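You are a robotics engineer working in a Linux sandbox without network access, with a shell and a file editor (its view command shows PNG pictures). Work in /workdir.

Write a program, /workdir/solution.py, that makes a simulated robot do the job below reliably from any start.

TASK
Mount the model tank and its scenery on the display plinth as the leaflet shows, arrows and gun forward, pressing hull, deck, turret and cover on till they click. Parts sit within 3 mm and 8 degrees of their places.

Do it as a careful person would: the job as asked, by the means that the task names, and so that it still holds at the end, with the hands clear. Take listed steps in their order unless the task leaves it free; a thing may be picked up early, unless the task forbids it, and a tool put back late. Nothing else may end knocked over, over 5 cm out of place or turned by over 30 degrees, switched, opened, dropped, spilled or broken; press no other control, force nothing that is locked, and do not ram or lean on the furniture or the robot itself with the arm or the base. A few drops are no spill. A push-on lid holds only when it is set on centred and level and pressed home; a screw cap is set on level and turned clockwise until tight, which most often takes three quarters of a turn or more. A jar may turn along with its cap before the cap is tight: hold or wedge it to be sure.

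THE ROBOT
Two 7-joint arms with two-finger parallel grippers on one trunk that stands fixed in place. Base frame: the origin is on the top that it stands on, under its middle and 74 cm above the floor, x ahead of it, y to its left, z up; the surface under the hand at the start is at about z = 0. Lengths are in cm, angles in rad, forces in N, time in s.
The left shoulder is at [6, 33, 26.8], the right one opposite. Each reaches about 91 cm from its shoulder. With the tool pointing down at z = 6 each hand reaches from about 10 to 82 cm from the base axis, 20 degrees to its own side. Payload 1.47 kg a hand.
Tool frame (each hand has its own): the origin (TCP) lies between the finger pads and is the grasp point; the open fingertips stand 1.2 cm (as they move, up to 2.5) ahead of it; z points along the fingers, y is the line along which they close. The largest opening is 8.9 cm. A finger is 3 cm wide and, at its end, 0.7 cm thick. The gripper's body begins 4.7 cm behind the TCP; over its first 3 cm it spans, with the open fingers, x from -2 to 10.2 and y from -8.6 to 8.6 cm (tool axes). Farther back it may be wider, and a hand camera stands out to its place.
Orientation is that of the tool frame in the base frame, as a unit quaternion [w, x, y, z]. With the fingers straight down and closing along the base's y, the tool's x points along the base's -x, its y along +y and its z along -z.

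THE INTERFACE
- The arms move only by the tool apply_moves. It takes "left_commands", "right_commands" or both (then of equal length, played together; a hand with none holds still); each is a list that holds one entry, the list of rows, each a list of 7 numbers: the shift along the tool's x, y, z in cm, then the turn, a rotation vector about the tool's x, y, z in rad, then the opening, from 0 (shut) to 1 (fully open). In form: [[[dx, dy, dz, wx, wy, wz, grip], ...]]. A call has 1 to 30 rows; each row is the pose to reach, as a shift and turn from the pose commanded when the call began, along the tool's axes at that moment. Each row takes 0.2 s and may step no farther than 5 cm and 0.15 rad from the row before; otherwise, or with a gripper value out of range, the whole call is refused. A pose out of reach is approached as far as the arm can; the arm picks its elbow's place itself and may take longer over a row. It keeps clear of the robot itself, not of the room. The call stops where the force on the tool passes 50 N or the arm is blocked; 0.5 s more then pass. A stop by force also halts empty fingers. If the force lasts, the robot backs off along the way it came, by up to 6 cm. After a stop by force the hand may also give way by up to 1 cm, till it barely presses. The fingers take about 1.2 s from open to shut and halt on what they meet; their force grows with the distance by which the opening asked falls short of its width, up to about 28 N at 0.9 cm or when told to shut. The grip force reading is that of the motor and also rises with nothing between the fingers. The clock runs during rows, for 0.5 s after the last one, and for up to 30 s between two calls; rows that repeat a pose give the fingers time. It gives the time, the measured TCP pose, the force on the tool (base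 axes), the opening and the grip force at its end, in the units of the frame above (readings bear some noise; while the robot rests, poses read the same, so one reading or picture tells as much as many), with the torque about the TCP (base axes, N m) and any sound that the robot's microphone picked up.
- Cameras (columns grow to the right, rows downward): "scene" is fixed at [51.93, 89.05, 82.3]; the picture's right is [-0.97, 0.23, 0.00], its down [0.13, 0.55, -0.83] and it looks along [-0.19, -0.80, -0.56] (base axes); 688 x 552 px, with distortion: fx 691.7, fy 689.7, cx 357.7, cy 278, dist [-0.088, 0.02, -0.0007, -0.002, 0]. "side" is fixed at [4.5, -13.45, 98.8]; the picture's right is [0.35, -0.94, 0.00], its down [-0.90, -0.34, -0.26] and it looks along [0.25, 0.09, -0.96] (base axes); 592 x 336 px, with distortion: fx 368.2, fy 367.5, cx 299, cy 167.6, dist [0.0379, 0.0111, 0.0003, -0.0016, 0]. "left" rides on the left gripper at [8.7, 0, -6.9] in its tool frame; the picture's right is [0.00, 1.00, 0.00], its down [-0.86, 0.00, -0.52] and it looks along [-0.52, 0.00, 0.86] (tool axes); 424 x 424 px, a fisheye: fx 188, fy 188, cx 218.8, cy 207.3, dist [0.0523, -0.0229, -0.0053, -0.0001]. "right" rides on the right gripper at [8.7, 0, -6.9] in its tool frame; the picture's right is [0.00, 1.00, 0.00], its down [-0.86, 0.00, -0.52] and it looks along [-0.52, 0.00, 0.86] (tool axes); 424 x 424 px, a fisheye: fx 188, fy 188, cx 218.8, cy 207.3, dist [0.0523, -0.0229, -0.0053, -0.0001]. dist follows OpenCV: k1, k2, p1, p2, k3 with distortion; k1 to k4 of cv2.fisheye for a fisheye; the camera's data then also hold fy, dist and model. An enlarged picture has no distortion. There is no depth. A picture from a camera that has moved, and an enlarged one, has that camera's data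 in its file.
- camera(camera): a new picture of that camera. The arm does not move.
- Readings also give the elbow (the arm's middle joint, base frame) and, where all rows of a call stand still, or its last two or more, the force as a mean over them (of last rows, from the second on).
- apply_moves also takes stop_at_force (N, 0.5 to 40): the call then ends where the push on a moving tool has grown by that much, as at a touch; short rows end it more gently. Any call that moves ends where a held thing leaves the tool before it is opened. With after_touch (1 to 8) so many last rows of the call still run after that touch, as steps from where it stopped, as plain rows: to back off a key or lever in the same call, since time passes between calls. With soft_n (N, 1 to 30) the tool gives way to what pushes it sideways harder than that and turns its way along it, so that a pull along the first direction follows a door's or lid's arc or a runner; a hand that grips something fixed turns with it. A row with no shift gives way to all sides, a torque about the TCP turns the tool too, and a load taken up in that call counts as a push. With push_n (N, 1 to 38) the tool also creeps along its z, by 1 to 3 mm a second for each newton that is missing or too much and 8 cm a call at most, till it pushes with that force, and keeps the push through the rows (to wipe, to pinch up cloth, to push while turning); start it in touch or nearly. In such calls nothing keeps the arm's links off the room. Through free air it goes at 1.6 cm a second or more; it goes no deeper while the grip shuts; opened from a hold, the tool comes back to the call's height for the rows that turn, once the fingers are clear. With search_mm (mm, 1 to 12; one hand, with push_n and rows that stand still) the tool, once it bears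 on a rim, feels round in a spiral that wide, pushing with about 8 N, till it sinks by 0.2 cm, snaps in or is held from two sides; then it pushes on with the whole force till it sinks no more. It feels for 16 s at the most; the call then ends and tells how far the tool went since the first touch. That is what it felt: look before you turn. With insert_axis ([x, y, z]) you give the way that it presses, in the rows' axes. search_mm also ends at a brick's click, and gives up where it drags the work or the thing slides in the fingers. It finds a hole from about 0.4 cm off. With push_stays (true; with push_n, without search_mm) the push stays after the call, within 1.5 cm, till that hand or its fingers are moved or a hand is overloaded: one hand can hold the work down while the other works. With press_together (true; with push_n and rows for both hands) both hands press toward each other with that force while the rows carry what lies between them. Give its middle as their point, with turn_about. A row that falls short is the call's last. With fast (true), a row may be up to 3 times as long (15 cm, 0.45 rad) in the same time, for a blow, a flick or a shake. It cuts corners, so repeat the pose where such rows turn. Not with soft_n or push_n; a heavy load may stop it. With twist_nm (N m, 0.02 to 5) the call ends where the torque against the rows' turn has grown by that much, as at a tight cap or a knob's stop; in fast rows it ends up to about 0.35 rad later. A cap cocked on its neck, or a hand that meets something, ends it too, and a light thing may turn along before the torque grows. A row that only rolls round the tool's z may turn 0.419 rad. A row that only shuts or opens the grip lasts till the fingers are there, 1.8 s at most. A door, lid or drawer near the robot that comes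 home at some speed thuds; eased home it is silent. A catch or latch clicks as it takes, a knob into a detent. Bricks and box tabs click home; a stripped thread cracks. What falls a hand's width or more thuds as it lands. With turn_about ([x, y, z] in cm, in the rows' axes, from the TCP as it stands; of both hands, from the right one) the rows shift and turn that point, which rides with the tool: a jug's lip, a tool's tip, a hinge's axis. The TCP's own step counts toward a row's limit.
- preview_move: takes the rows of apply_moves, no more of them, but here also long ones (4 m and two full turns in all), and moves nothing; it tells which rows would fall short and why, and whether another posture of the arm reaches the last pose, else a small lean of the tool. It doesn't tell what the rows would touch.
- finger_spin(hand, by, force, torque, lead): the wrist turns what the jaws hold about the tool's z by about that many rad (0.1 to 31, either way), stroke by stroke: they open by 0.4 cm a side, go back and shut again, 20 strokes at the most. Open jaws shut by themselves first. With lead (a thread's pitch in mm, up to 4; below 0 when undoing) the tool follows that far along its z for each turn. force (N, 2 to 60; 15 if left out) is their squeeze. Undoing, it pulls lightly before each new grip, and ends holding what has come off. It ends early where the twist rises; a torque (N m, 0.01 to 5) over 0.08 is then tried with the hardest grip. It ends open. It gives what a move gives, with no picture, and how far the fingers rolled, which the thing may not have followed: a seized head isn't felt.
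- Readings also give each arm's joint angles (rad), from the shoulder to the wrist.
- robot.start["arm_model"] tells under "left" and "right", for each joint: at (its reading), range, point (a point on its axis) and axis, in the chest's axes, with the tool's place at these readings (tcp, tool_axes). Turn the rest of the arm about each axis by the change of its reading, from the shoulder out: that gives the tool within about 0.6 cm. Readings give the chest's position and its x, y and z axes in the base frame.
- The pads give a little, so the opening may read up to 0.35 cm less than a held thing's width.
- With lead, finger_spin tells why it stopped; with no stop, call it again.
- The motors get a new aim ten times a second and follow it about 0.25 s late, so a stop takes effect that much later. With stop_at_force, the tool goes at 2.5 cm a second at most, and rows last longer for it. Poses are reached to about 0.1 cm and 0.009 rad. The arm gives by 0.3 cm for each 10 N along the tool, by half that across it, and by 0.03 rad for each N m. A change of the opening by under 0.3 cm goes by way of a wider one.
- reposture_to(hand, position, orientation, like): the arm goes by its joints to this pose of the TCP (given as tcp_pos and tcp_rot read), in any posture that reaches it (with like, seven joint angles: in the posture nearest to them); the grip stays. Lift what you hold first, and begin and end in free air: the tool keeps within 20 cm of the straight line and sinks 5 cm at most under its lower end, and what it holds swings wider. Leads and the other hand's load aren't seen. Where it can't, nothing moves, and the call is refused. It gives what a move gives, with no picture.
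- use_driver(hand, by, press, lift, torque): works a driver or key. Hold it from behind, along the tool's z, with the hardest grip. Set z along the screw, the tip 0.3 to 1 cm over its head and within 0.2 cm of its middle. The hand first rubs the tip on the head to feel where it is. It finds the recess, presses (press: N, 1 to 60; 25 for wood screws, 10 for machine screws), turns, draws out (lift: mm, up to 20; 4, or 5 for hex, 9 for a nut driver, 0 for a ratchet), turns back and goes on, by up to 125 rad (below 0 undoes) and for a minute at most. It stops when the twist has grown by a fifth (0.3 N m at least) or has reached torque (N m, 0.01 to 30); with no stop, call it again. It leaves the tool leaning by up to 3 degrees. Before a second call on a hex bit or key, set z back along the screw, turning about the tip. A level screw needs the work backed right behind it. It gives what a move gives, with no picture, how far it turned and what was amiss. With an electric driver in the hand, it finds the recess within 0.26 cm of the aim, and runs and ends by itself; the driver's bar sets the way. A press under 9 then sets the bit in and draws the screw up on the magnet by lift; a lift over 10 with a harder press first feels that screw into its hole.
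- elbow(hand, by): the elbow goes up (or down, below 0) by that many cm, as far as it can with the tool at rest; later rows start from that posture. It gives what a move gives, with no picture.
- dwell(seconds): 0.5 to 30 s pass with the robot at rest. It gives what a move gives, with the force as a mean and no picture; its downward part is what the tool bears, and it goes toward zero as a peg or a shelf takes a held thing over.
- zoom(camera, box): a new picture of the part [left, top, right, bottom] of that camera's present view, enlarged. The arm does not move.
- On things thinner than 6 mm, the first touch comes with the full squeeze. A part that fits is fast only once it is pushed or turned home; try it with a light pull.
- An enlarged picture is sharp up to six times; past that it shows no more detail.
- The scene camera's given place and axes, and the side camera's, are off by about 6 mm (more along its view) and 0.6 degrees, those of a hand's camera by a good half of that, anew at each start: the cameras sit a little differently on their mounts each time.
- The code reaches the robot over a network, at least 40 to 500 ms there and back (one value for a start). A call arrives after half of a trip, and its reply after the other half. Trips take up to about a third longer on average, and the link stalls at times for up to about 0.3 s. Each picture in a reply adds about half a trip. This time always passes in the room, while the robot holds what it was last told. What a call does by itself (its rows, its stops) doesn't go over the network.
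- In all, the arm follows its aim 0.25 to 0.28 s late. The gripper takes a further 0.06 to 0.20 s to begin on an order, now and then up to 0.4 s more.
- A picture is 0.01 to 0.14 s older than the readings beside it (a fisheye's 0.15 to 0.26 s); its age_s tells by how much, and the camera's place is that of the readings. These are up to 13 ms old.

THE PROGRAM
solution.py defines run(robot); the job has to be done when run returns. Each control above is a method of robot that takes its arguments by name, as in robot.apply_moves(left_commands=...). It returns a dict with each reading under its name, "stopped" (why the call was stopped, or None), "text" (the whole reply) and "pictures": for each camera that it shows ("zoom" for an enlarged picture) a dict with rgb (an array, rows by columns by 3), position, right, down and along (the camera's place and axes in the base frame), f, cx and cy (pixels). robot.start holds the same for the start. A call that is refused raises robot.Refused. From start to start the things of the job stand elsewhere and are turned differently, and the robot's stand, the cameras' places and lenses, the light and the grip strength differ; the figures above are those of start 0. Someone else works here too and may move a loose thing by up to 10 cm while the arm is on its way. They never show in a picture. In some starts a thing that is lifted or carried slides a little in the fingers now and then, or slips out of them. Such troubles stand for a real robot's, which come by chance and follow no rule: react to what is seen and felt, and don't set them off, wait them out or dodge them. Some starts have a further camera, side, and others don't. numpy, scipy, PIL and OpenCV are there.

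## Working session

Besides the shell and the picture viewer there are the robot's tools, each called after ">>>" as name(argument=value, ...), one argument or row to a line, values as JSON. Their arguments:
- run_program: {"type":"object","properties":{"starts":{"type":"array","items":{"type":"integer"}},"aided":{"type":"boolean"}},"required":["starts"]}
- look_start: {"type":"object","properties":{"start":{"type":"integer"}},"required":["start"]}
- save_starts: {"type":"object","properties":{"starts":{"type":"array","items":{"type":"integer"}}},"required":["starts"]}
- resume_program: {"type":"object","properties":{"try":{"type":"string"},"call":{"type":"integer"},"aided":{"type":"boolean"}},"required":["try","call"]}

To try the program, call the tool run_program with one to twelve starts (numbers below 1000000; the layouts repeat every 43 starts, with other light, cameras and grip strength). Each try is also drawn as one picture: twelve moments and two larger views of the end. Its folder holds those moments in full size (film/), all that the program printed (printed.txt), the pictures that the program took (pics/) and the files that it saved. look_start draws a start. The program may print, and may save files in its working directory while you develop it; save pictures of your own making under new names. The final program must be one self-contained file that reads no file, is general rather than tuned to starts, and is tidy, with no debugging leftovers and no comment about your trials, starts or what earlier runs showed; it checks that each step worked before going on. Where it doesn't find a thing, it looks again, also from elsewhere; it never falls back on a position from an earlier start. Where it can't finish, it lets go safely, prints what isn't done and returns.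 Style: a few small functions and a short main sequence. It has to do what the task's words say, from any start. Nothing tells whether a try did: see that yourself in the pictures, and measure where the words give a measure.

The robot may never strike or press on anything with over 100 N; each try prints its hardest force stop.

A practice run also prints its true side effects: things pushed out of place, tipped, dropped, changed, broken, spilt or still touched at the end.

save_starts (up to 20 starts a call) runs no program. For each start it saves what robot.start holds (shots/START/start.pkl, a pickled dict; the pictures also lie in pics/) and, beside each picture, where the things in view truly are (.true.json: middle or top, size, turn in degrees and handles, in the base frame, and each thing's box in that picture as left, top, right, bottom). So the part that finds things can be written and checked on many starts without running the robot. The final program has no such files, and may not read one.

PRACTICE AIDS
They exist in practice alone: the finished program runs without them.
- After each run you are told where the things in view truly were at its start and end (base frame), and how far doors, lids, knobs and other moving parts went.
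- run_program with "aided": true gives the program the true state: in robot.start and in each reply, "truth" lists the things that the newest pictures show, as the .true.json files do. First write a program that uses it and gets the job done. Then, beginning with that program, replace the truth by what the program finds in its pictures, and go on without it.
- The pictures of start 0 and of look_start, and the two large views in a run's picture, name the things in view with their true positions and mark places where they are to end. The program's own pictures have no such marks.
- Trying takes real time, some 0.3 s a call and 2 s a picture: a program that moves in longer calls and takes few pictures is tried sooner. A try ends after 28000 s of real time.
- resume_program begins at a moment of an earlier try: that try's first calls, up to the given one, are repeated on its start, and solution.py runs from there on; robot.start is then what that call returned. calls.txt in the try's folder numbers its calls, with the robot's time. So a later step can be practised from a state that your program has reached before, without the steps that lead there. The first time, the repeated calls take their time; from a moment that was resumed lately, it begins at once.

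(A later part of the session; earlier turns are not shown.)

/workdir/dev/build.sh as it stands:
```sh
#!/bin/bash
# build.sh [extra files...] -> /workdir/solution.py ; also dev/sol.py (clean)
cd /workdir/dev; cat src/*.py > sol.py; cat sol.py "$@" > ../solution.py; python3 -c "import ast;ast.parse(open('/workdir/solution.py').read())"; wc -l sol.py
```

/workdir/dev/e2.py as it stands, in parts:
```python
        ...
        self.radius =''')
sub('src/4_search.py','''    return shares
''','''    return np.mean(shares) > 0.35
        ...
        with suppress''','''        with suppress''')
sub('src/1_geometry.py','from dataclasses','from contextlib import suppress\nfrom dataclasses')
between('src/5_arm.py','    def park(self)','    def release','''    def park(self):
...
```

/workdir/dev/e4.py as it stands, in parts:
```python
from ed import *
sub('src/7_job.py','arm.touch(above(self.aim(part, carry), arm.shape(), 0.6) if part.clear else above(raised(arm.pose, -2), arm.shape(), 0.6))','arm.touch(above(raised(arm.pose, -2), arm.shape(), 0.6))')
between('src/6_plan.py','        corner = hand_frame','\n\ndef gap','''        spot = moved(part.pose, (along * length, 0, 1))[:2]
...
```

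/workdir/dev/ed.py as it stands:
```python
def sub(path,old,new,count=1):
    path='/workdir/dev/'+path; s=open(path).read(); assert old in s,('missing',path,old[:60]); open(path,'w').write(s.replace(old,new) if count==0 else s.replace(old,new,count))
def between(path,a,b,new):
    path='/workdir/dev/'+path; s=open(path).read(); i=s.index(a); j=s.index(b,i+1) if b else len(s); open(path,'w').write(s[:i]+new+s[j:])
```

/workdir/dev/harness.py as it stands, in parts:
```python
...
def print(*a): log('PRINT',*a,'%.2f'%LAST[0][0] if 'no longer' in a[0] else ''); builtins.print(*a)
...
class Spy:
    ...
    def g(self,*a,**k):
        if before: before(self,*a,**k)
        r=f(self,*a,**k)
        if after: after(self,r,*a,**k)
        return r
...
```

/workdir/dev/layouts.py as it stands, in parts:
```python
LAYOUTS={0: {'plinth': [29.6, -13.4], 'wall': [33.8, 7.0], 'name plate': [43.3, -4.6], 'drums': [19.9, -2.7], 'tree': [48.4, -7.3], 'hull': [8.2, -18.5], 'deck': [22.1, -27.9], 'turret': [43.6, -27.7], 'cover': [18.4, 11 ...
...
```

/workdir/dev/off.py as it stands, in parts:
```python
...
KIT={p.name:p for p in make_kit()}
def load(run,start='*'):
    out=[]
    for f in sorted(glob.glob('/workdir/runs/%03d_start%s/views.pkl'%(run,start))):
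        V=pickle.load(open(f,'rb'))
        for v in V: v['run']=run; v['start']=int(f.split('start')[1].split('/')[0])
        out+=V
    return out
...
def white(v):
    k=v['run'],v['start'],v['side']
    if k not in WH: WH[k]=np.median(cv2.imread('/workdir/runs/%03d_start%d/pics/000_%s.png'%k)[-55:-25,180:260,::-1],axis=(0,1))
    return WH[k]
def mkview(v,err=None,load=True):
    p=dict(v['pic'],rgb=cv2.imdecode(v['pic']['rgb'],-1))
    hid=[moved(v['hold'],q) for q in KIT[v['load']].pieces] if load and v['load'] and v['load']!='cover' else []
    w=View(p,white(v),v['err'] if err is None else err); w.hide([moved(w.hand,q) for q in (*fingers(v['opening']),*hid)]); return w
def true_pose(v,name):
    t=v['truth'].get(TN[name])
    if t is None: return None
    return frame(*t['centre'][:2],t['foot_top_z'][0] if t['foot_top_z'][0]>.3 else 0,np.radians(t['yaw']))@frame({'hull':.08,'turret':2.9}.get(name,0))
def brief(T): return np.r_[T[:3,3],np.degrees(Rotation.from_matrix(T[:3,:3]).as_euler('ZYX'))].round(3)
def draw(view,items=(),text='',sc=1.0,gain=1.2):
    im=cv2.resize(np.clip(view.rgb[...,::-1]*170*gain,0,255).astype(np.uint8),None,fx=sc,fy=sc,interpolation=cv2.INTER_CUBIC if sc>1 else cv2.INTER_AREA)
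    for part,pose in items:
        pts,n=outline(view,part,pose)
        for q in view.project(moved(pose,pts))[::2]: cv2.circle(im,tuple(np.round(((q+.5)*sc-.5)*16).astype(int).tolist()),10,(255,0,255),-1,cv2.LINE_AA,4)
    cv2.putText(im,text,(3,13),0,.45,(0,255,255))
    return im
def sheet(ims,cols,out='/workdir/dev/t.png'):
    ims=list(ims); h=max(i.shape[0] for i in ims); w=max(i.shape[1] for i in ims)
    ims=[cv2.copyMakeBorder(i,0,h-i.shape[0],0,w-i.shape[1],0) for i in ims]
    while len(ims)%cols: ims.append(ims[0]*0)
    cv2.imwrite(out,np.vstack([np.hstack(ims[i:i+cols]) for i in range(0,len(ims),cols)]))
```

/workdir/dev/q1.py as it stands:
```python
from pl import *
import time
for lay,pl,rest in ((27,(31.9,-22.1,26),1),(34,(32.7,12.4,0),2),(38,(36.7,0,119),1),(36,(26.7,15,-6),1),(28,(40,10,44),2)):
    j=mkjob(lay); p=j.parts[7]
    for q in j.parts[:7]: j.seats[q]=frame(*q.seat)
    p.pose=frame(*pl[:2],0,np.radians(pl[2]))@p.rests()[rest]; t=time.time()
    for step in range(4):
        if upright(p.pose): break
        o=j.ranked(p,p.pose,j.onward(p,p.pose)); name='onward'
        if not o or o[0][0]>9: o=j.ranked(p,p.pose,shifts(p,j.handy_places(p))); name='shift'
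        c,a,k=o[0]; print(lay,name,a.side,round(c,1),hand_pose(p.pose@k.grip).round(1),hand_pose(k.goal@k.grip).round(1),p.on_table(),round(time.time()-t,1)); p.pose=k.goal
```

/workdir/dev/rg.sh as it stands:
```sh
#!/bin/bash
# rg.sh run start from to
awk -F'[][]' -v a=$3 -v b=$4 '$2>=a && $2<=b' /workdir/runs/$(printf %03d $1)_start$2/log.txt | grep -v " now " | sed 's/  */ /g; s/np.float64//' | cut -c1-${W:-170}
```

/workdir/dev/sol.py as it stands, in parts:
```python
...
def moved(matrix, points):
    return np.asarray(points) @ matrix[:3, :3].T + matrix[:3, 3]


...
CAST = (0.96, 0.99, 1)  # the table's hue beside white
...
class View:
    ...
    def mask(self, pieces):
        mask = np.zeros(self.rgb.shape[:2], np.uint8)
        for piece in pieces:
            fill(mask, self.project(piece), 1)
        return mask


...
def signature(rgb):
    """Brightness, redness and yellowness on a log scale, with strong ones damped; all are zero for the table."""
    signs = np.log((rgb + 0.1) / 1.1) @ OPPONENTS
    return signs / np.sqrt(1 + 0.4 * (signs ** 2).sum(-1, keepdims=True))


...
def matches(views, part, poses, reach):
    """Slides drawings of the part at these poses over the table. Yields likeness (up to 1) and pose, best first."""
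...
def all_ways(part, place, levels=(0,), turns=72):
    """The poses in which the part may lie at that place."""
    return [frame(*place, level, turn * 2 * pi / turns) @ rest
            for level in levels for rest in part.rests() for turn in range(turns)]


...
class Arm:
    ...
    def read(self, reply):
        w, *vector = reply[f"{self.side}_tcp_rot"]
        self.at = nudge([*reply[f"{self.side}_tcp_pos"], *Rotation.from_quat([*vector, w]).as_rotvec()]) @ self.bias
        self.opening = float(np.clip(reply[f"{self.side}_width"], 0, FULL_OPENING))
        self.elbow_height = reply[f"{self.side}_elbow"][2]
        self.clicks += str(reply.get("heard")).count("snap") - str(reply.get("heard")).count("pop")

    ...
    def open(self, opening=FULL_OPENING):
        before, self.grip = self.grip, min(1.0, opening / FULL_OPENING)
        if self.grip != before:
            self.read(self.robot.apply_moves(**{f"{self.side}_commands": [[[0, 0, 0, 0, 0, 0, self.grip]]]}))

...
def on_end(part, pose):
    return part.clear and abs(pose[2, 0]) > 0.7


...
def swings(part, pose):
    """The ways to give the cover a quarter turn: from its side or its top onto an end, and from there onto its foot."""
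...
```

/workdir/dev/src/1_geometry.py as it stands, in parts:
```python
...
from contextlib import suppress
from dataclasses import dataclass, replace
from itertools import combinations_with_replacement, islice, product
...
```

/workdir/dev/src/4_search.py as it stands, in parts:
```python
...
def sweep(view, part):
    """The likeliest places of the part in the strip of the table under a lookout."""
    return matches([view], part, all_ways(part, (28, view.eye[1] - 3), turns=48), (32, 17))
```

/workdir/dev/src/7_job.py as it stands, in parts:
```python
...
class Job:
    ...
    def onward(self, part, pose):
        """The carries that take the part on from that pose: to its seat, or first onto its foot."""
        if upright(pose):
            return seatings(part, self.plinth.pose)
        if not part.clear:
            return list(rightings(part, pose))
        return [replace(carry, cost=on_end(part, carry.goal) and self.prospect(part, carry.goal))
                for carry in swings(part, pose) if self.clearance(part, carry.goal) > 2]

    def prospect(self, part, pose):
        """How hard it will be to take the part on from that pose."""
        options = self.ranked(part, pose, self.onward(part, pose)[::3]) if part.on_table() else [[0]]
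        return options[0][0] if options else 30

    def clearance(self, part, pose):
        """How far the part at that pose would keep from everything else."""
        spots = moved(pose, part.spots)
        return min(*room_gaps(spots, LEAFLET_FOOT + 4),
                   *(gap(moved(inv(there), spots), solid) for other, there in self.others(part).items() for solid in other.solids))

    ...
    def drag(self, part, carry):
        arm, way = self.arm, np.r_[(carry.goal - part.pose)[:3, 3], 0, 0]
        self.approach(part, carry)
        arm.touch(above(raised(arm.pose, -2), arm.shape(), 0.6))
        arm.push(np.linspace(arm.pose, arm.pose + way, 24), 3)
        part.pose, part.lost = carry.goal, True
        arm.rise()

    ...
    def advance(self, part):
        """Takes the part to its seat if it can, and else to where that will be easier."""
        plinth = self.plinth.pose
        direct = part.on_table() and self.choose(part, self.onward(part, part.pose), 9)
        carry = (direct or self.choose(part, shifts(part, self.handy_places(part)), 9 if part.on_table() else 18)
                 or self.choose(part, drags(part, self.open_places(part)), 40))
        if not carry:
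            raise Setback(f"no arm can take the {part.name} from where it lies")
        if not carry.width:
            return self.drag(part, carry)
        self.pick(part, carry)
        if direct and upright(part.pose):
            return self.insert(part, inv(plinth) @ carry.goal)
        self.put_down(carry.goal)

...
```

```bash
cd /workdir/dev; ./rg.sh 48 8 76 92; echo; ./rg.sh 48 10 76 84;  echo; ./rg.sh 48 1 118 131; echo; ./rg.sh 48 10 163 176; echo; ./rg.sh 48 3 40 82
```

```text
[76] put_down [ 30.25 5.95 9.9 -90. -90. 0. ] ([30.3, 8.7, 9.9], 0.0, 90, [0.0, 19.8])
[77] choose 9 None
[77] choose 9 None
[78] choose 40 ('right', [30.93, 9.53, 22.48, 0.79, 0.21], [25.39, 11.83, 22.48, 0.79, 0.21], (8.3))
[79] MOVED clear display cover [30.2, 8.8, 9.9] 56.0 -> [31.6, 10.2, 20.1] -135.0 30
[81] MOVED clear display cover [31.5, 10.2, 20.0] -134.0 -> [31.4, 10.1, 19.2] -134.0 30
[82] MOVED clear display cover [31.4, 10.1, 19.2] -134.0 -> [31.6, 10.1, 17.8] -134.0 30
[83] MOVED clear display cover [31.6, 10.1, 17.8] -134.0 -> [31.5, 10.2, 16.9] -134.0 30
[83] touch -0.29 [-0.2, -0.4, -0.6] 0 ('off', [-17.2, 2.22, 8.3, -37.0], 'tilt', 30)
[84] MOVED clear display cover [31.5, 10.2, 16.9] -134.0 -> [25.9, 12.4, 13.8] -134.0 30
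[85] DRAGGED [24.71 8.25 9.9 ] ([25.9, 12.4, 13.9], -134.0, 30, [6.3, 21.4])
[87] MOVED miniature fir tree [34.2, 16.3, 2.1] -7.0 -> [41.1, 17.0, 0.8] -113.0 99
[87] MOVED clear display cover [25.9, 12.4, 13.9] -134.0 -> [22.9, 8.8, 2.9] -126.0 90

[77] put_down [ 39.96 21.63 9.9 90. -90. 0. ] ([39.8, 18.7, 9.9], 180.0, 90, [0.0, 19.8])
[79] left [42.25 40.38 36.77] F [0.6, -0.5, -0.3] w 6.56 None ['SHORT']
[79] PRINT Setback: the left arm fell short. 
[83] WARN untangled left

[121] calibrated left [-0.161 -0.115 -0.264 0.002 -0.001 0.001] ('err', [0.12, -0.17, 0.0, 0.2])
[122] choose 9 ('left', [29.29, 21.29, 5.56, -1.57, 0.79], [29.29, 23.95, 9.9, 1.57, -0.79], (2.1))
[123] MOVED clear display cover [29.3, 21.0, 2.9] -90.0 -> [28.4, 12.7, 2.9] -90.0 180
[124] PRINT Setback: the cover was no longer there. 0.51
[127] left [42.17 44.9 42.27] F [0.3, 0.0, -0.3] w 8.19 None ['SHORT']
[127] PRINT Setback: the left arm fell short. 
[131] WARN untangled left

[170] inspect cover [45. 34.] 0.73 ([40.28, 30.91, 0.0, 180.0], 'lying', ([39.2, 31.4, 2.9], -90.0, 90, [0.0, 5.8]))
[173] choose 9 ('left', [38.38, 30.91, 5.56, 1.57, 0.79], [36.5, 32.79, 9.9, 2.36, -0.79], (5.4))
[175] PRINT Setback: the cover was no longer there. 0.70

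[40] inspect plinth [ 18. -11.] 0.93 ('err', [-0.0, 0.31, 0.0, 1.0])
[44] inspect tree [34. -3.] 0.97 ('err', [0.41, -0.01, 0.0, -139.0])
[48] inspect name plate [35. 15.] 0.92 ('err', [0.4, 0.26, 0.0, 1.0])
[56] inspect cover [ 56. -31.] 0.57 LOW ('err', [-46.93, -34.78, 0.0, 84.0])
[60] inspect cover [ 42. -25.] 0.19 LOW ('err', [-35.57, -28.14, 0.0, 4.0])
[66] inspect cover [ 58. -34.] 0.60 LOW ('err', [-48.5, -37.44, 0.0, 74.0])
[70] inspect cover [40. -7.] 0.24 LOW ('err', [-29.03, -20.17, 0.0, 34.0])
[74] inspect cover [ 8. -2.] 0.22 LOW ('err', [-15.26, 5.38, 0.0, -41.0])
[80] inspect cover [19. 18.] 0.86 ('err', [0.4, 0.22, 0.0, -1.0])
[80] FLIP cover
[80] choose 9 None
```

```bash
cd /workdir/dev; cat > r2.py <<'E'
from off import *
C=KIT['cover']; ims=[]
for r,s,cs in ((48,3,(54,56,64,66)),(47,81,(212,214))):
    V=[v for v in load(r,s) if v['call'] in cs]
    for a,b in zip(V[::2],V[1::2]):
        W=[mkview(a),mkview(b)]
        l,p=next(matches(W,C,all_ways(C,(57,-32)),(5,5)))
        ims+=[draw(w,[(C,p)],'%.2f %s'%(l,brief(p)[[0,1,3]].round())) for w in W]
sheet(ims,3)
E
python3 r2.py; python3 - <<'E'
exec(open('/workdir/dev/layouts.py').read().split('\ndef')[0])
import numpy as np
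for n in LAYOUTS[0]:
    a=np.array([L[n] for L in LAYOUTS.values() if n in L]); print(n,len(a),a.min(0),a.max(0))
E
```

```text
plinth 43 [ 12.8 -47.6] [37.7 26.8]
wall 43 [ 10.5 -64.9] [54.3 15.1]
name plate 43 [  9.9 -61.3] [49.7 14.4]
drums 43 [  9.2 -63.3] [50.4 20.9]
tree 43 [ 17.  -47.3] [50.3 17.8]
hull 43 [  0.2 -63.7] [56.2 -5.4]
deck 43 [ 11.7 -62.8] [52.9 -7.4]
turret 43 [  6.6 -71.2] [56.4 -9.1]
cover 43 [ 18.4 -24.4] [44.6 23. ]
```

View /workdir/dev/t.png

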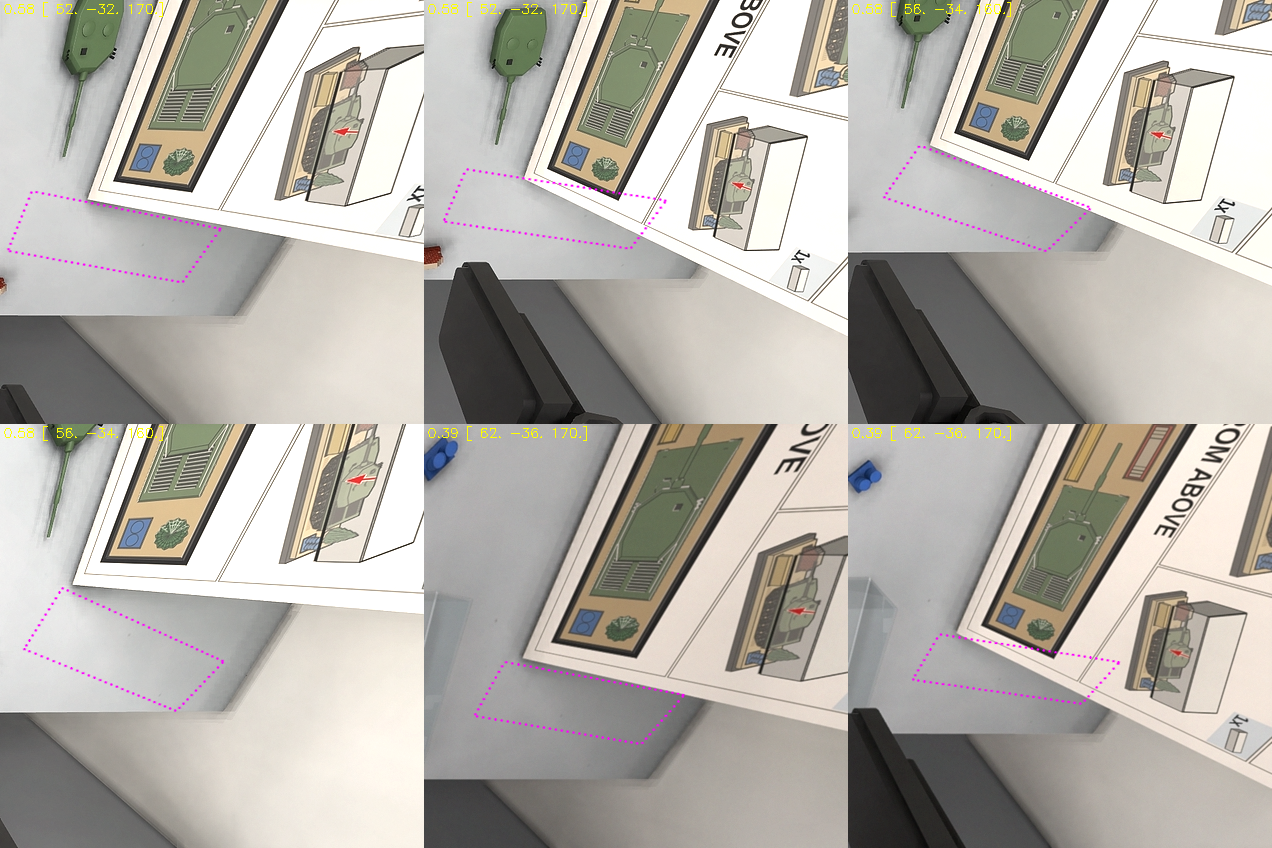

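```bash
cd /workdir/dev; python3 q6.py; cat > r3.py <<'E'
from off import *
for r,s,cs in ((48,3,(54,56,64,66)),(47,81,(212,214))):
    for v in load(r,s):
        if v['call'] in cs:
            w=mkview(v); g=signature(w.rgb); print(np.median(g[w.hidden==0,1]).round(3),np.median(g[150:260,10:90,1]).round(3),np.median(g[150:260,10:90,2]).round(3))
D=pickle.load(open('coverup.pkl','rb')); C=KIT['cover']; o=[]
for v in D:
    if v['kind']!='inspect': continue
    w=mkview(v); p=true_pose(v,'cover'); s=cv2.GaussianBlur(signature(w.rgb),(0,0),1.5); m=w.mask([moved(p,C.points)])>0; ring=(cv2.dilate(np.uint8(m),np.ones((41,41)))>0)&~m&(w.hidden==0)
    o.append([np.median(s[ring,1]),np.median(s[m,1]),np.median(s[w.hidden==0,1])])
print(np.percentile(o,[0,5,50,95,100],axis=0).T)
E
python3 r3.py
```

```text
inspect 60 
 [[-0.013 -0.002  0.01   0.03   0.07 ]
 [-0.064 -0.048 -0.037 -0.03  -0.027]
 [ 0.007  0.008  0.01   0.015  0.017]
 [ 0.     0.     0.001  0.001  0.002]]
measure 72 
 [[-0.007 -0.004  0.011  0.023  0.062]
 [-0.053 -0.042 -0.031 -0.022 -0.016]
 [ 0.008  0.008  0.011  0.02   0.136]
 [-0.018 -0.015 -0.006 -0.001  0.003]]
39 321
0.018 -0.01 0.003
0.026 -0.002 0.003
0.025 -0.001 0.002
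0.019 -0.007 0.004
0.031 -0.003 -0.003
0.044 -0.002 -0.003
[[-0.015 -0.005  0.008  0.032  0.068]
 [-0.053 -0.041 -0.027 -0.005  0.024]
 [-0.016 -0.004  0.007  0.029  0.067]]
```

```bash
cd /workdir/dev; cat > r3.py <<'E'
from off import *
D=pickle.load(open('coverup.pkl','rb')); C=KIT['cover']; o=[]; seen=set()
for v in D:
    if v['kind']=='sweep' or (v['start'],v['side']) in seen: continue
    seen.add((v['start'],v['side']))
    w=mkview(v); p=true_pose(v,'cover'); s=cv2.GaussianBlur(signature(w.rgb),(0,0),1.5); m=w.mask([moved(p,C.points)])>0; ring=(cv2.dilate(np.uint8(m),np.ones((41,41)))>0)&~m&(w.hidden==0)
    im=cv2.imread('/workdir/runs/%03d_start%d/pics/000_%s.png'%(v['run'],v['start'],v['side']))[...,::-1]
    t=np.median(cv2.blur(np.float32(im),(5,5))[60:150,140:290],axis=(0,1)); g=signature(np.float32(t/white(v)/CAST))
    o.append([v['start'],v['side']=='left',*np.median(s[ring],axis=0),*g,*white(v)])
o=np.array(o); print(o[np.argsort(o[:,3])][[0,1,2,3,-6,-5,-4,-3,-2,-1]])
print('now',o[:,2:5].mean(0),o[:,2:5].std(0),'then',(o[:,2:5]-o[:,5:8]).mean(0),(o[:,2:5]-o[:,5:8]).std(0),abs(o[:,2:5]-o[:,5:8]).max(0))
E
python3 r3.py
```

```text
[[ 52.      0.      0.105  -0.006  -0.038  -0.466   0.231   0.044 171.    171.    170.   ]
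 [ 62.      0.     -0.075  -0.003  -0.02   -0.09   -0.015  -0.015 161.    155.    154.   ]
 [ 54.      0.     -0.002   0.      0.008   0.04    0.017   0.001 152.    142.    133.   ]
 [ 32.      0.      0.034   0.      0.      0.061   0.096   0.019 144.    140.    138.   ]
 [ 16.      1.     -0.005   0.021  -0.021   0.128   0.024  -0.025 130.    135.    133.   ]
 [ 23.      0.     -0.034   0.027   0.016   0.063   0.028   0.013 170.    167.    161.   ]
 [ 28.      0.      0.172   0.028   0.001  -0.007   0.017   0.013 205.    201.    198.   ]
 [  6.      0.      0.202   0.031  -0.018  -0.412  -0.003   0.005 125.    124.    118.   ]
 [ 38.      0.      0.116   0.056   0.034   0.014   0.049   0.027 126.    129.    124.   ]
 [ 64.      0.      0.052   0.059   0.059  -0.46    0.288   0.103 119.    119.    115.   ]]
now [0.043 0.013 0.002] [0.085 0.013 0.02 ] then [ 0.146 -0.039 -0.012] [0.219 0.083 0.024] [0.613 0.24  0.082]
```

```bash
cd /workdir/dev; awk -F'[][]' '$2>=47 && $2<=78' ../runs/048_start8/log.txt | cut -c1-170
```

```text
[48] inspect tree [34. 16.] 0.96  ('err', [0.29, -0.23, 0.0, 82.0])
[48] FLIP cover
[60] calibrated right [-0.14  -0.161  0.063  0.004 -0.002  0.001] ('err', [-0.04, 0.04, 0.0, -0.04])
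[61] choose 9 ('right', [30.25, 8.85, 5.56, -3.05, 0.79], [32.91, 8.85, 9.9, 0.0, -0.79], np.float64(1.4))
[67] MOVED clear display cover [30.0, 9.1, 2.9] 4.0 -> [30.0, 8.8, 2.9] 4.0 0
[69] MOVED clear display cover [30.0, 8.8, 2.9] 4.0 -> [29.9, 8.8, 3.7] 4.0 0
[70] picked w 5.82 17.5 5.2
[71] SLID cover [-0.05  0.03  0.   84.  ] hand tilt -0.68 z 17.4 tilt 84
[72] SLID cover [ 0.05 -0.04 -0.    6.  ] hand tilt -0.79 z 17.4 tilt 90
[74]    touch 0.27 [-0.8, 0.7, 0.6] 0 ('off', [-15.56, 1.21, -1.0, -178.0], 'tilt', 90)
[76] put_down [ 30.25   5.95   9.9  -90.   -90.     0.  ] ([30.3, 8.7, 9.9], 0.0, 90, [0.0, 19.8])
[77] now ([30.3, 8.7, 9.9], 0.0, 90, [0.0, 19.8])
[77] choose 9 None
[77] choose 9 None
[78] choose 40 ('right', [30.93, 9.53, 22.48, 0.79, 0.21], [25.39, 11.83, 22.48, 0.79, 0.21], np.float64(8.3))
```

```bash
cd /workdir/dev; cat > /tmp/e.py <<'E'
from ed import *
J='src/7_job.py'
between(J,'        return [replace(carry','    def prospect','''        carries = list(swings(part, pose))
        for carry in carries:
            carry.cost += 3 * max(0, 3 - self.clearance(part, carry.goal))
            carry.cost += self.prospect(part, carry.goal) if on_end(part, carry.goal) else 0
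        return carries

''')
sub('src/1_geometry.py','import dataclass, replace','import dataclass')
sub(J,'self.onward(part, part.pose), 9)','self.onward(part, part.pose), 25 if on_end(part, part.pose) else 9)')
sub('src/4_search.py','(32, 17))','(22 if part.clear else 32, 17))')
sub(J,'arm.pose + way, 24)','arm.pose + way, 20)')
E
PYTHONPATH=. python3 /tmp/e.py; ./build.sh; python3 q1.py; rm -rf src_048; cp -r src src_048
```

```text
1255 sol.py
27 shift right 1.2 [ 32.7 -23.8   5.7   0.5   0. ] [ 32.3 -13.5   5.7   2.4   0. ] True 10.5
27 onward right 0.4 [ 32.3 -13.5   5.6  -0.8   0.8] [ 34.2 -15.3   9.9  -0.8  -0.8] True 10.7
27 onward right 0.1 [ 34.2 -11.6   9.9   0.8  -0.8] [ 32.3 -13.5   5.6  -0.    0.8] True 10.8
34 onward right 1.5 [32.7 12.4  5.6  3.1  0.8] [32.7  9.7  9.9 -1.6 -0.8] True 0.2
34 onward left 1.1 [32.7 15.1  9.9  1.6 -0.8] [32.7 12.4  5.6 -0.   0.8] True 0.2
38 onward right 1.4 [38.4  0.9  5.6 -1.1  0.8] [36.5  2.8  9.9  2.4 -0.8] True 0.2
38 onward left 1.0 [36.5 -1.   9.9 -2.4 -0.8] [38.4  0.9  5.6 -1.6  0.8] True 0.2
36 onward right 0.9 [26.5 13.1  5.6  3.   0.8] [26.5 10.5  9.9 -1.6 -0.8] True 0.2
36 onward right 0.2 [29.2 13.1  9.9  0.  -0.8] [26.5 13.1  5.6  2.4  0.8] True 0.2
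28 onward right 4.2 [40.  10.   5.6  0.8  0.8] [40.   7.3  9.9 -1.6 -0.8] True 0.2
28 onward left 4.0 [40.  12.7  9.9  1.6 -0.8] [40.  10.   5.6 -1.6  0.8] True 0.2
```

>>> run_program(
  starts=[101,102,103,104,105,106,107,108,109,110,111,112],
)

```text
start 101: the program ran to its end; ended at 716 s after 972 calls; force stops 0; side effects: none; picture: runs/049_start101/film.png
truly, at the start (base frame, cm): display plinth middle [27.2, -30.2, 1.2], turned -136.0 degrees; miniature brick wall middle [54.3, -64.5, 1.2], turned -58.0 degrees; name plate middle [24.5, -42.6, 1.0], turned 156.0 degrees; miniature fir tree middle [45.7, -41.6, 2.1], turned 162.0 degrees; miniature oil drums middle [39.9, -44.5, 0.9], turned -159.0 degrees; tracked lower hull middle [11.5, -46.6, 0.9], turned 29.0 degrees; model deck middle [38.7, -59.6, 0.5], turned -166.0 degrees; model turret middle [9.5, -63.5, 0.7], turned 9.0 degrees; clear display cover middle [34.0, -11.6, 2.9], turned -163.0 degrees; toy tank carton middle [67.0, -0.9, 15.0], turned -92.0 degrees; toy tank carton middle [67.0, -0.5, 5.0], turned -89.0 degrees; commander figure middle [45.0, 16.0, 1.7], turned -90.0 degrees; turret roof middle [36.5, 15.1, 0.8], turned -84.0 degrees; display case leaflet middle [62.5, -36.9, 13.3], turned -89.0 degrees; toy turret middle [27.0, 15.1, 1.0], turned -95.0 degrees
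truly, at the end (base frame, cm): display plinth middle [27.4, -30.0, 1.2], turned -136.0 degrees; miniature brick wall middle [33.7, -26.2, 2.5], turned 44.0 degrees; name plate middle [31.1, -23.9, 2.3], turned -136.0 degrees; miniature fir tree middle [22.4, -36.6, 3.4], turned -166.0 degrees; miniature oil drums middle [20.7, -34.6, 2.2], turned 44.0 degrees; tracked lower hull middle [11.5, -46.6, 0.9], turned 29.0 degrees; model deck middle [38.7, -59.6, 0.5], turned -166.0 degrees; model turret middle [9.5, -63.5, 0.7], turned 9.0 degrees; clear display cover middle [34.0, -11.6, 2.9], turned -163.0 degrees; toy tank leaflet middle [63.9, 35.5, 13.3], turned -90.0 degrees
Setback: no arm can take the hull from where it lies.
Setback: no arm can take the hull from where it lies.
Setback: no arm can take the hull from where it lies.
Setback: no arm can take the hull from where it lies.
Setback: no arm can take the hull from where it lies.
Setback: no arm can take the hull from where it lies.
Setback: no arm can take the hull from where it lies.
Setback: no arm can take the hull from where it lies.
Setback: no arm can take the hull from where it lies.
Setback: no arm can take the hull from where it lies.
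Setback: no arm can take the hull from where it lies.
Setback: no arm can take the hull from where it lies.
Setback: no arm can take the hull from where it lies.
Setback: no arm can take the hull from where it lies.
Not mounted: hull, deck, turret, cover.

start 102: the program ran to its end; ended at 593 s after 292 calls; force stops 0; side effects: none; picture: runs/049_start102/film.png
truly, at the start (base frame, cm): display plinth middle [17.9, -11.0, 1.2], turned 171.0 degrees; miniature brick wall middle [34.8, -10.9, 1.2], turned -150.0 degrees; name plate middle [42.1, -10.7, 1.0], turned -64.0 degrees; miniature fir tree middle [31.7, -16.4, 2.1], turned 48.0 degrees; miniature oil drums middle [33.7, -21.8, 0.9], turned 113.0 degrees; tracked lower hull middle [22.3, -23.5, 0.9], turned -58.0 degrees; model deck middle [34.8, -29.5, 0.5], turned 170.0 degrees; model turret middle [45.6, -30.2, 0.7], turned -71.0 degrees; clear display cover middle [26.6, 10.5, 2.9], turned 52.0 degrees; display case leaflet middle [62.5, -7.0, 13.3], turned -91.0 degrees; toy tank carton middle [67.0, 29.1, 15.0], turned -92.0 degrees; toy tank carton middle [67.0, 29.5, 5.0], turned -89.0 degrees
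truly, at the end (base frame, cm): display plinth middle [18.5, -11.2, 1.2], turned 170.0 degrees; miniature brick wall middle [25.3, -14.0, 2.5], turned 170.0 degrees; name plate middle [25.6, -10.6, 2.3], turned 170.0 degrees; miniature fir tree middle [10.3, -11.1, 3.4], turned 143.0 degrees; miniature oil drums middle [10.9, -8.5, 2.2], turned 170.0 degrees; tracked lower hull middle [17.7, -11.0, 2.7], turned 170.0 degrees; model deck middle [17.8, -11.0, 3.8], turned 170.0 degrees; model turret middle [20.8, -11.6, 4.6], turned 170.0 degrees; clear display cover middle [18.5, -11.2, 3.9], turned -10.0 degrees; toy tank carton middle [67.0, 29.1, 15.0], turned -92.0 degrees; commander figure middle [45.0, 46.0, 1.7], turned -90.0 degrees
Setback: the tree slipped out of the fingers.
All parts are mounted.

start 103: the program ran to its end; ended at 695 s after 352 calls; force stops 0; side effects: none; picture: runs/049_start103/film.png
truly, at the start (base frame, cm): display plinth middle [30.7, -21.1, 1.2], turned -179.0 degrees; miniature brick wall middle [38.4, -37.8, 1.2], turned 155.0 degrees; name plate middle [38.5, -44.6, 1.0], turned -63.0 degrees; miniature fir tree middle [31.2, -29.0, 2.1], turned 117.0 degrees; miniature oil drums middle [48.8, -24.3, 0.9], turned -75.0 degrees; tracked lower hull middle [28.6, -50.3, 0.9], turned -67.0 degrees; model deck middle [48.2, -51.9, 0.5], turned 37.0 degrees; model turret middle [15.1, -46.9, 0.7], turned 44.0 degrees; clear display cover middle [31.2, -1.2, 2.9], turned -15.0 degrees; toy tank carton middle [67.0, 9.1, 15.0], turned -92.0 degrees; toy tank carton middle [67.0, 9.5, 5.0], turned -89.0 degrees; display case leaflet middle [64.7, -26.8, 13.3], turned -90.0 degrees; commander figure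 middle [45.0, 26.0, 1.7], turned -90.0 degrees; turret roof middle [36.5, 25.1, 0.8], turned -84.0 degrees; toy turret middle [27.0, 25.1, 1.0], turned -95.0 degrees
truly, at the end (base frame, cm): display plinth middle [31.1, -21.0, 1.2], turned -179.0 degrees; miniature brick wall middle [38.3, -22.6, 2.5], turned -179.0 degrees; name plate middle [38.0, -19.2, 2.3], turned 1.0 degrees; miniature fir tree middle [23.0, -22.4, 3.4], turned -165.0 degrees; miniature oil drums middle [23.1, -19.8, 2.2], turned 1.0 degrees; tracked lower hull middle [30.3, -21.0, 2.7], turned -179.0 degrees; model deck middle [30.3, -21.0, 3.8], turned -179.0 degrees; model turret middle [33.4, -21.0, 4.6], turned -179.0 degrees; clear display cover middle [31.1, -21.0, 3.9], turned 1.0 degrees; toy tank leaflet middle [63.9, 45.5, 13.3], turned -90.0 degrees
Setback: the wall slipped out of the fingers.
Setback: the plinth was no longer there.
All parts are mounted.

start 104: the program ran to its end; ended at 560 s after 292 calls; force stops 0; side effects: none; picture: runs/049_start104/film.png
truly, at the start (base frame, cm): display plinth middle [29.2, -6.4, 1.2], turned 167.0 degrees; miniature brick wall middle [42.7, -17.7, 1.2], turned 88.0 degrees; name plate middle [41.7, -27.7, 1.0], turned -136.0 degrees; miniature fir tree middle [45.8, -1.7, 2.1], turned -38.0 degrees; miniature oil drums middle [41.2, -40.5, 0.9], turned -6.0 degrees; tracked lower hull middle [20.5, -30.1, 0.9], turned -14.0 degrees; model deck middle [22.9, -20.7, 0.5], turned 146.0 degrees; model turret middle [35.1, -36.0, 0.7], turned -101.0 degrees; clear display cover middle [28.0, 9.9, 2.9], turned -35.0 degrees; display case leaflet middle [63.7, -14.0, 13.3], turned -91.0 degrees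; toy tank carton middle [67.0, 24.1, 15.0], turned -92.0 degrees; toy tank carton middle [67.0, 24.5, 5.0], turned -89.0 degrees
truly, at the end (base frame, cm): display plinth middle [29.2, -6.3, 1.2], turned 167.0 degrees; miniature brick wall middle [35.8, -9.6, 2.5], turned -13.0 degrees; name plate middle [36.3, -6.1, 2.3], turned 167.0 degrees; miniature fir tree middle [21.0, -5.7, 3.4], turned -121.0 degrees; miniature oil drums middle [21.7, -3.2, 2.2], turned -13.0 degrees; tracked lower hull middle [28.4, -6.1, 2.7], turned 167.0 degrees; model deck middle [28.4, -6.1, 3.8], turned 167.0 degrees; model turret middle [31.4, -6.8, 4.6], turned 167.0 degrees; clear display cover middle [29.2, -6.3, 3.9], turned 167.0 degrees; toy tank leaflet middle [63.9, 60.5, 13.3], turned -90.0 degrees
Setback: the turret slipped out of the fingers.
All parts are mounted.

start 105: the program ran to its end; ended at 690 s after 363 calls; force stops 0; side effects: none; picture: runs/049_start105/film.png
truly, at the start (base frame, cm): display plinth middle [27.6, -37.1, 1.2], turned 6.0 degrees; miniature brick wall middle [49.4, -64.9, 1.2], turned -64.0 degrees; name plate middle [42.8, -21.0, 1.0], turned -51.0 degrees; miniature fir tree middle [48.8, -39.9, 2.1], turned -156.0 degrees; miniature oil drums middle [44.2, -63.3, 0.9], turned 57.0 degrees; tracked lower hull middle [24.1, -49.2, 0.9], turned -33.0 degrees; model deck middle [17.1, -62.8, 0.5], turned -6.0 degrees; model turret middle [34.2, -71.2, 0.7], turned -32.0 degrees; clear display cover middle [19.1, -17.5, 2.9], turned -135.0 degrees; toy tank carton middle [67.0, -10.9, 15.0], turned -92.0 degrees; commander figure middle [45.0, 6.0, 1.7], turned -90.0 degrees; turret roof middle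 [36.5, 5.1, 0.8], turned -84.0 degrees; toy tank carton middle [67.0, -10.5, 5.0], turned -89.0 degrees; toy turret middle [27.0, 5.1, 1.0], turned -95.0 degrees; toy tank leaflet middle [63.9, 25.5, 13.3], turned -90.0 degrees; toy tank chassis middle [28.5, 22.5, 3.0], turned -90.0 degrees
truly, at the end (base frame, cm): display plinth middle [28.0, -37.2, 1.2], turned 6.0 degrees; miniature brick wall middle [20.7, -36.3, 2.5], turned 6.0 degrees; name plate middle [21.3, -39.7, 2.3], turned -174.0 degrees; miniature fir tree middle [35.9, -35.0, 3.4], turned 130.0 degrees; miniature oil drums middle [36.1, -37.6, 2.2], turned -174.0 degrees; tracked lower hull middle [28.8, -37.1, 2.7], turned 6.0 degrees; model deck middle [28.8, -37.1, 3.8], turned 6.0 degrees; model turret middle [25.8, -37.4, 4.6], turned 6.0 degrees; clear display cover middle [28.0, -37.2, 3.9], turned -174.0 degrees
Setback: the right arm was stopped on its way.
Setback: the tree slipped out of the fingers.
All parts are mounted.

start 106: the program ran to its end; ended at 513 s after 260 calls; force stops 0; side effects: none; picture: runs/049_start106/film.png
truly, at the start (base frame, cm): display plinth middle [24.4, -7.6, 1.2], turned -92.0 degrees; miniature brick wall middle [42.6, -20.4, 1.2], turned 130.0 degrees; name plate middle [37.7, -21.2, 1.0], turned 60.0 degrees; miniature fir tree middle [27.3, -30.2, 2.1], turned -105.0 degrees; miniature oil drums middle [49.2, -20.9, 0.9], turned -122.0 degrees; tracked lower hull middle [16.0, -21.0, 0.9], turned -101.0 degrees; model deck middle [39.2, -8.1, 0.5], turned 117.0 degrees; model turret middle [52.9, -33.8, 0.7], turned 168.0 degrees; clear display cover middle [39.8, 8.9, 2.9], turned 124.0 degrees; display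 case leaflet middle [62.3, -7.0, 13.3], turned -89.0 degrees; toy tank carton middle [67.0, 29.1, 15.0], turned -92.0 degrees
truly, at the end (base frame, cm): display plinth middle [24.7, -7.5, 1.2], turned -92.0 degrees; miniature brick wall middle [26.7, -0.3, 2.5], turned -92.0 degrees; name plate middle [23.2, -0.5, 2.3], turned 88.0 degrees; miniature fir tree middle [25.7, -15.6, 3.4], turned -102.0 degrees; miniature oil drums middle [23.1, -15.4, 2.2], turned -92.0 degrees; tracked lower hull middle [24.7, -8.3, 2.7], turned -92.0 degrees; model deck middle [24.7, -8.2, 3.8], turned -92.0 degrees; model turret middle [24.8, -5.2, 4.6], turned -92.0 degrees; clear display cover middle [24.7, -7.5, 3.9], turned 88.0 degrees; toy tank carton middle [67.0, 29.1, 15.0], turned -92.0 degrees; commander figure middle [45.0, 46.0, 1.7], turned -90.0 degrees
All parts are mounted.

start 107: the program ran to its end; ended at 609 s after 304 calls; force stops 0; side effects: none; picture: runs/049_start107/film.png
truly, at the start (base frame, cm): display plinth middle [21.9, -31.7, 1.2], turned 79.0 degrees; miniature brick wall middle [43.1, -44.9, 1.2], turned -57.0 degrees; name plate middle [24.3, -52.6, 1.0], turned -169.0 degrees; miniature fir tree middle [42.7, -13.2, 2.1], turned 115.0 degrees; miniature oil drums middle [49.2, -47.8, 0.9], turned -155.0 degrees; tracked lower hull middle [12.9, -50.8, 0.9], turned 57.0 degrees; model deck middle [36.4, -33.1, 0.5], turned 79.0 degrees; model turret middle [32.4, -48.3, 0.7], turned -85.0 degrees; clear display cover middle [33.4, -9.0, 2.9], turned -89.0 degrees; toy tank carton middle [67.0, 9.1, 15.0], turned -92.0 degrees; toy tank carton middle [67.0, 9.5, 5.0], turned -89.0 degrees; display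 case leaflet middle [63.6, -26.8, 13.3], turned -89.0 degrees; commander figure middle [45.0, 26.0, 1.7], turned -90.0 degrees; turret roof middle [36.5, 25.1, 0.8], turned -84.0 degrees
truly, at the end (base frame, cm): display plinth middle [22.4, -31.3, 1.2], turned 79.0 degrees; miniature brick wall middle [19.4, -38.0, 2.5], turned 79.0 degrees; name plate middle [22.9, -38.3, 2.3], turned 79.0 degrees; miniature fir tree middle [22.6, -23.1, 3.4], turned -155.0 degrees; miniature oil drums middle [25.1, -23.6, 2.2], turned 80.0 degrees; tracked lower hull middle [22.5, -30.4, 2.7], turned 79.0 degrees; model deck middle [22.5, -30.5, 3.8], turned 79.0 degrees; model turret middle [22.0, -33.5, 4.6], turned 79.0 degrees; clear display cover middle [22.4, -31.3, 3.9], turned -101.0 degrees; toy tank leaflet middle [63.9, 45.5, 13.3], turned -90.0 degrees
All parts are mounted.

start 108: the program ran to its end; ended at 855 s after 375 calls; force stops 0; side effects: none; picture: runs/049_start108/film.png
truly, at the start (base frame, cm): display plinth middle [27.4, -3.2, 1.2], turned -86.0 degrees; miniature brick wall middle [44.0, -7.1, 1.2], turned 146.0 degrees; name plate middle [19.6, -7.1, 1.0], turned 21.0 degrees; miniature fir tree middle [48.2, 17.4, 2.1], turned 171.0 degrees; miniature oil drums middle [42.3, -22.5, 0.9], turned 78.0 degrees; tracked lower hull middle [18.3, -26.1, 0.9], turned 76.0 degrees; model deck middle [30.1, -31.2, 0.5], turned 54.0 degrees; model turret middle [47.2, -32.2, 0.7], turned 119.0 degrees; clear display cover middle [29.8, 23.0, 2.9], turned 116.0 degrees; display case leaflet middle [64.6, -7.4, 13.3], turned -91.0 degrees; toy tank carton middle [67.0, 29.1, 15.0], turned -92.0 degrees; toy tank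 carton middle [67.0, 29.5, 5.0], turned -89.0 degrees
truly, at the end (base frame, cm): display plinth middle [27.3, -3.1, 1.2], turned -85.0 degrees; miniature brick wall middle [28.4, 4.2, 2.5], turned 95.0 degrees; name plate middle [24.9, 3.6, 2.3], turned 95.0 degrees; miniature fir tree middle [29.3, -11.1, 3.4], turned 79.0 degrees; miniature oil drums middle [26.7, -11.2, 2.2], turned 95.0 degrees; tracked lower hull middle [27.4, -3.9, 2.7], turned -85.0 degrees; model deck middle [27.4, -3.9, 3.8], turned -85.0 degrees; model turret middle [27.1, -0.9, 4.6], turned -85.0 degrees; clear display cover middle [27.3, -3.1, 3.9], turned 95.0 degrees; toy tank carton middle [67.0, 29.1, 15.0], turned -92.0 degrees; commander figure middle [45.0, 46.0, 1.7], turned -90.0 degrees
Setback: the tree slipped out of the fingers.
Setback: the deck slipped out of the fingers.
All parts are mounted.

start 109: the program ran to its end; ended at 810 s after 393 calls; force stops 0; side effects: none; picture: runs/049_start109/film.png
truly, at the start (base frame, cm): display plinth middle [20.8, -3.7, 1.2], turned 91.0 degrees; miniature brick wall middle [45.7, -15.1, 1.2], turned 144.0 degrees; name plate middle [32.3, -11.4, 1.0], turned -171.0 degrees; miniature fir tree middle [42.2, -3.5, 2.1], turned -149.0 degrees; miniature oil drums middle [13.0, -9.6, 0.9], turned 67.0 degrees; tracked lower hull middle [25.7, -30.2, 0.9], turned 101.0 degrees; model deck middle [34.4, -19.9, 0.5], turned 2.0 degrees; model turret middle [38.8, -29.9, 0.7], turned -25.0 degrees; clear display cover middle [25.8, 18.1, 2.9], turned 150.0 degrees; display case leaflet middle [63.9, -12.5, 13.3], turned -90.0 degrees; toy tank carton middle [67.0, 24.1, 15.0], turned -92.0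 degrees; toy tank carton middle [67.0, 24.5, 5.0], turned -89.0 degrees
truly, at the end (base frame, cm): display plinth middle [20.9, -3.0, 1.2], turned 91.0 degrees; miniature brick wall middle [19.3, -10.2, 2.5], turned 91.0 degrees; name plate middle [22.8, -9.9, 2.3], turned -89.0 degrees; miniature fir tree middle [19.5, 5.1, 3.4], turned 102.0 degrees; miniature oil drums middle [22.1, 5.1, 2.2], turned 91.0 degrees; tracked lower hull middle [20.9, -2.2, 2.7], turned 91.0 degrees; model deck middle [20.9, -2.2, 3.8], turned 91.0 degrees; model turret middle [20.9, -5.2, 4.6], turned 90.0 degrees; clear display cover middle [20.9, -3.0, 3.9], turned 91.0 degrees; toy tank leaflet middle [63.9, 60.5, 13.3], turned -90.0 degrees; commander figure middle [45.0, 41.0, 1.7], turned -90.0 degrees
Setback: the tree slipped out of the fingers.
Setback: the turret slipped out of the fingers.
All parts are mounted.

start 110: the program ran to its end; ended at 1114 s after 521 calls; force stops 0; side effects: none; picture: runs/049_start110/film.png
truly, at the start (base frame, cm): display plinth middle [24.6, -22.4, 1.2], turned -91.0 degrees; miniature brick wall middle [34.5, -18.7, 1.2], turned -164.0 degrees; name plate middle [37.2, -6.9, 1.0], turned -59.0 degrees; miniature fir tree middle [32.3, -12.1, 2.1], turned 15.0 degrees; miniature oil drums middle [14.1, 20.9, 0.9], turned 62.0 degrees; tracked lower hull middle [0.2, -17.2, 0.9], turned 148.0 degrees; model deck middle [12.3, -21.7, 0.5], turned -85.0 degrees; model turret middle [43.1, -33.2, 0.7], turned 35.0 degrees; clear display cover middle [27.8, 13.7, 2.9], turned 87.0 degrees; display case leaflet middle [54.0, -5.4, 13.3], turned -89.0 degrees; toy tank carton middle [57.0, 29.1, 15.0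], turned -92.0 degrees; toy tank carton middle [57.0, 29.5, 5.0], turned -89.0 degrees
truly, at the end (base frame, cm): display plinth middle [24.5, -22.0, 1.2], turned -91.0 degrees; miniature brick wall middle [26.3, -14.8, 2.5], turned -91.0 degrees; name plate middle [22.8, -15.1, 2.3], turned -91.0 degrees; miniature fir tree middle [25.7, -30.1, 3.4], turned -54.0 degrees; miniature oil drums middle [23.1, -30.0, 2.2], turned 89.0 degrees; tracked lower hull middle [24.5, -22.8, 2.7], turned -91.0 degrees; model deck middle [24.5, -22.8, 3.8], turned -91.0 degrees; model turret middle [24.6, -19.7, 4.6], turned -91.0 degrees; clear display cover middle [24.5, -22.0, 3.9], turned 89.0 degrees; toy tank carton middle [57.0, 29.1, 15.0], turned -92.0 degrees; toy tank leaflet middle [53.9, 65.5, 13.3], turned -90.0 degrees
Setback: the plinth was no longer there.
Setback: the plinth was no longer there.
Setback: the plinth was no longer there.
Setback: the right arm fell short.
Setback: the right arm fell short.
Setback: the fingers met something on their way down to the turret.
All parts are mounted.

start 111: the program ran to its end; ended at 966 s after 476 calls; force stops 0; side effects: none; picture: runs/049_start111/film.png
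truly, at the start (base frame, cm): display plinth middle [15.1, -17.3, 1.2], turned 7.0 degrees; miniature brick wall middle [24.5, -26.6, 1.2], turned 10.0 degrees; name plate middle [48.0, -11.0, 1.0], turned -144.0 degrees; miniature fir tree middle [32.2, -7.3, 2.1], turned 132.0 degrees; miniature oil drums middle [39.9, -14.9, 0.9], turned 174.0 degrees; tracked lower hull middle [20.8, -39.7, 0.9], turned -136.0 degrees; model deck middle [43.9, -23.9, 0.5], turned -38.0 degrees; model turret middle [39.4, -36.2, 0.7], turned 68.0 degrees; clear display cover middle [35.5, 2.8, 2.9], turned -172.0 degrees; toy tank carton middle [67.0, 19.1, 15.0], turned -92.0 degrees; display case leaflet middle [63.5, -15.1, 13.3], turned -90.0 degrees; toy tank carton middle [67.0, 19.5, 5.0], turned -89.0 degrees; commander figure middle [45.0, 36.0, 1.7], turned -90.0 degrees; turret roof middle [36.5, 35.1, 0.8], turned -84.0 degrees
truly, at the end (base frame, cm): display plinth middle [15.4, -17.4, 1.2], turned 7.0 degrees; miniature brick wall middle [8.1, -16.6, 2.5], turned 7.0 degrees; name plate middle [8.8, -20.0, 2.3], turned 7.0 degrees; miniature fir tree middle [23.3, -15.1, 3.4], turned -154.0 degrees; miniature oil drums middle [23.5, -17.7, 2.2], turned -173.0 degrees; tracked lower hull middle [16.3, -17.3, 2.7], turned 7.0 degrees; model deck middle [16.2, -17.3, 3.8], turned 7.0 degrees; model turret middle [13.2, -17.6, 4.6], turned 7.0 degrees; clear display cover middle [15.4, -17.4, 3.9], turned -173.0 degrees; toy tank leaflet middle [63.9, 55.5, 13.3], turned -90.0 degrees
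Setback: the plinth was no longer there.
Setback: the plinth was no longer there.
Setback: the left arm fell short.
Setback: the drums was no longer there.
Setback: the cover slipped out of the fingers.
All parts are mounted.

start 112: the program ran to its end; ended at 545 s after 263 calls; force stops 0; side effects: none; picture: runs/049_start112/film.png
truly, at the start (base frame, cm): display plinth middle [30.4, -12.3, 1.2], turned -90.0 degrees; miniature brick wall middle [23.4, -20.9, 1.2], turned 121.0 degrees; name plate middle [10.7, -22.0, 1.0], turned 85.0 degrees; miniature fir tree middle [38.4, -18.2, 2.1], turned 138.0 degrees; miniature oil drums middle [31.8, 2.8, 0.9], turned 178.0 degrees; tracked lower hull middle [31.2, -30.1, 0.9], turned 70.0 degrees; model deck middle [16.6, -10.8, 0.5], turned 159.0 degrees; model turret middle [46.1, -15.7, 0.7], turned -109.0 degrees; clear display cover middle [29.7, 22.0, 2.9], turned -175.0 degrees; display case leaflet middle [62.3, -5.5, 13.3], turned -89.0 degrees; toy tank carton middle [67.0, 29.1, 15.0], turned -92.0 degrees; toy tank carton middle [67.0, 29.5, 5.0], turned -89.0 degrees
truly, at the end (base frame, cm): display plinth middle [30.4, -12.1, 1.2], turned -90.0 degrees; miniature brick wall middle [32.1, -4.9, 2.5], turned 90.0 degrees; name plate middle [28.6, -5.2, 2.3], turned 90.0 degrees; miniature fir tree middle [31.8, -20.2, 3.4], turned 112.0 degrees; miniature oil drums middle [29.2, -20.1, 2.2], turned -89.0 degrees; tracked lower hull middle [30.5, -12.9, 2.7], turned -90.0 degrees; model deck middle [30.5, -12.9, 3.8], turned -89.0 degrees; model turret middle [30.4, -9.8, 4.6], turned -89.0 degrees; clear display cover middle [30.4, -12.1, 3.9], turned -90.0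 degrees; toy tank carton middle [67.0, 29.1, 15.0], turned -92.0 degrees; commander figure middle [45.0, 46.0, 1.7], turned -90.0 degrees
All parts are mounted.
```

```bash
ls /workdir/runs/049_start101
```

```text
calls.txt
film
film.png
pics
printed.txt
solution.py
```

```bash
cd /workdir/dev; ./build.sh harness.py
```

```text
1255 sol.py
```

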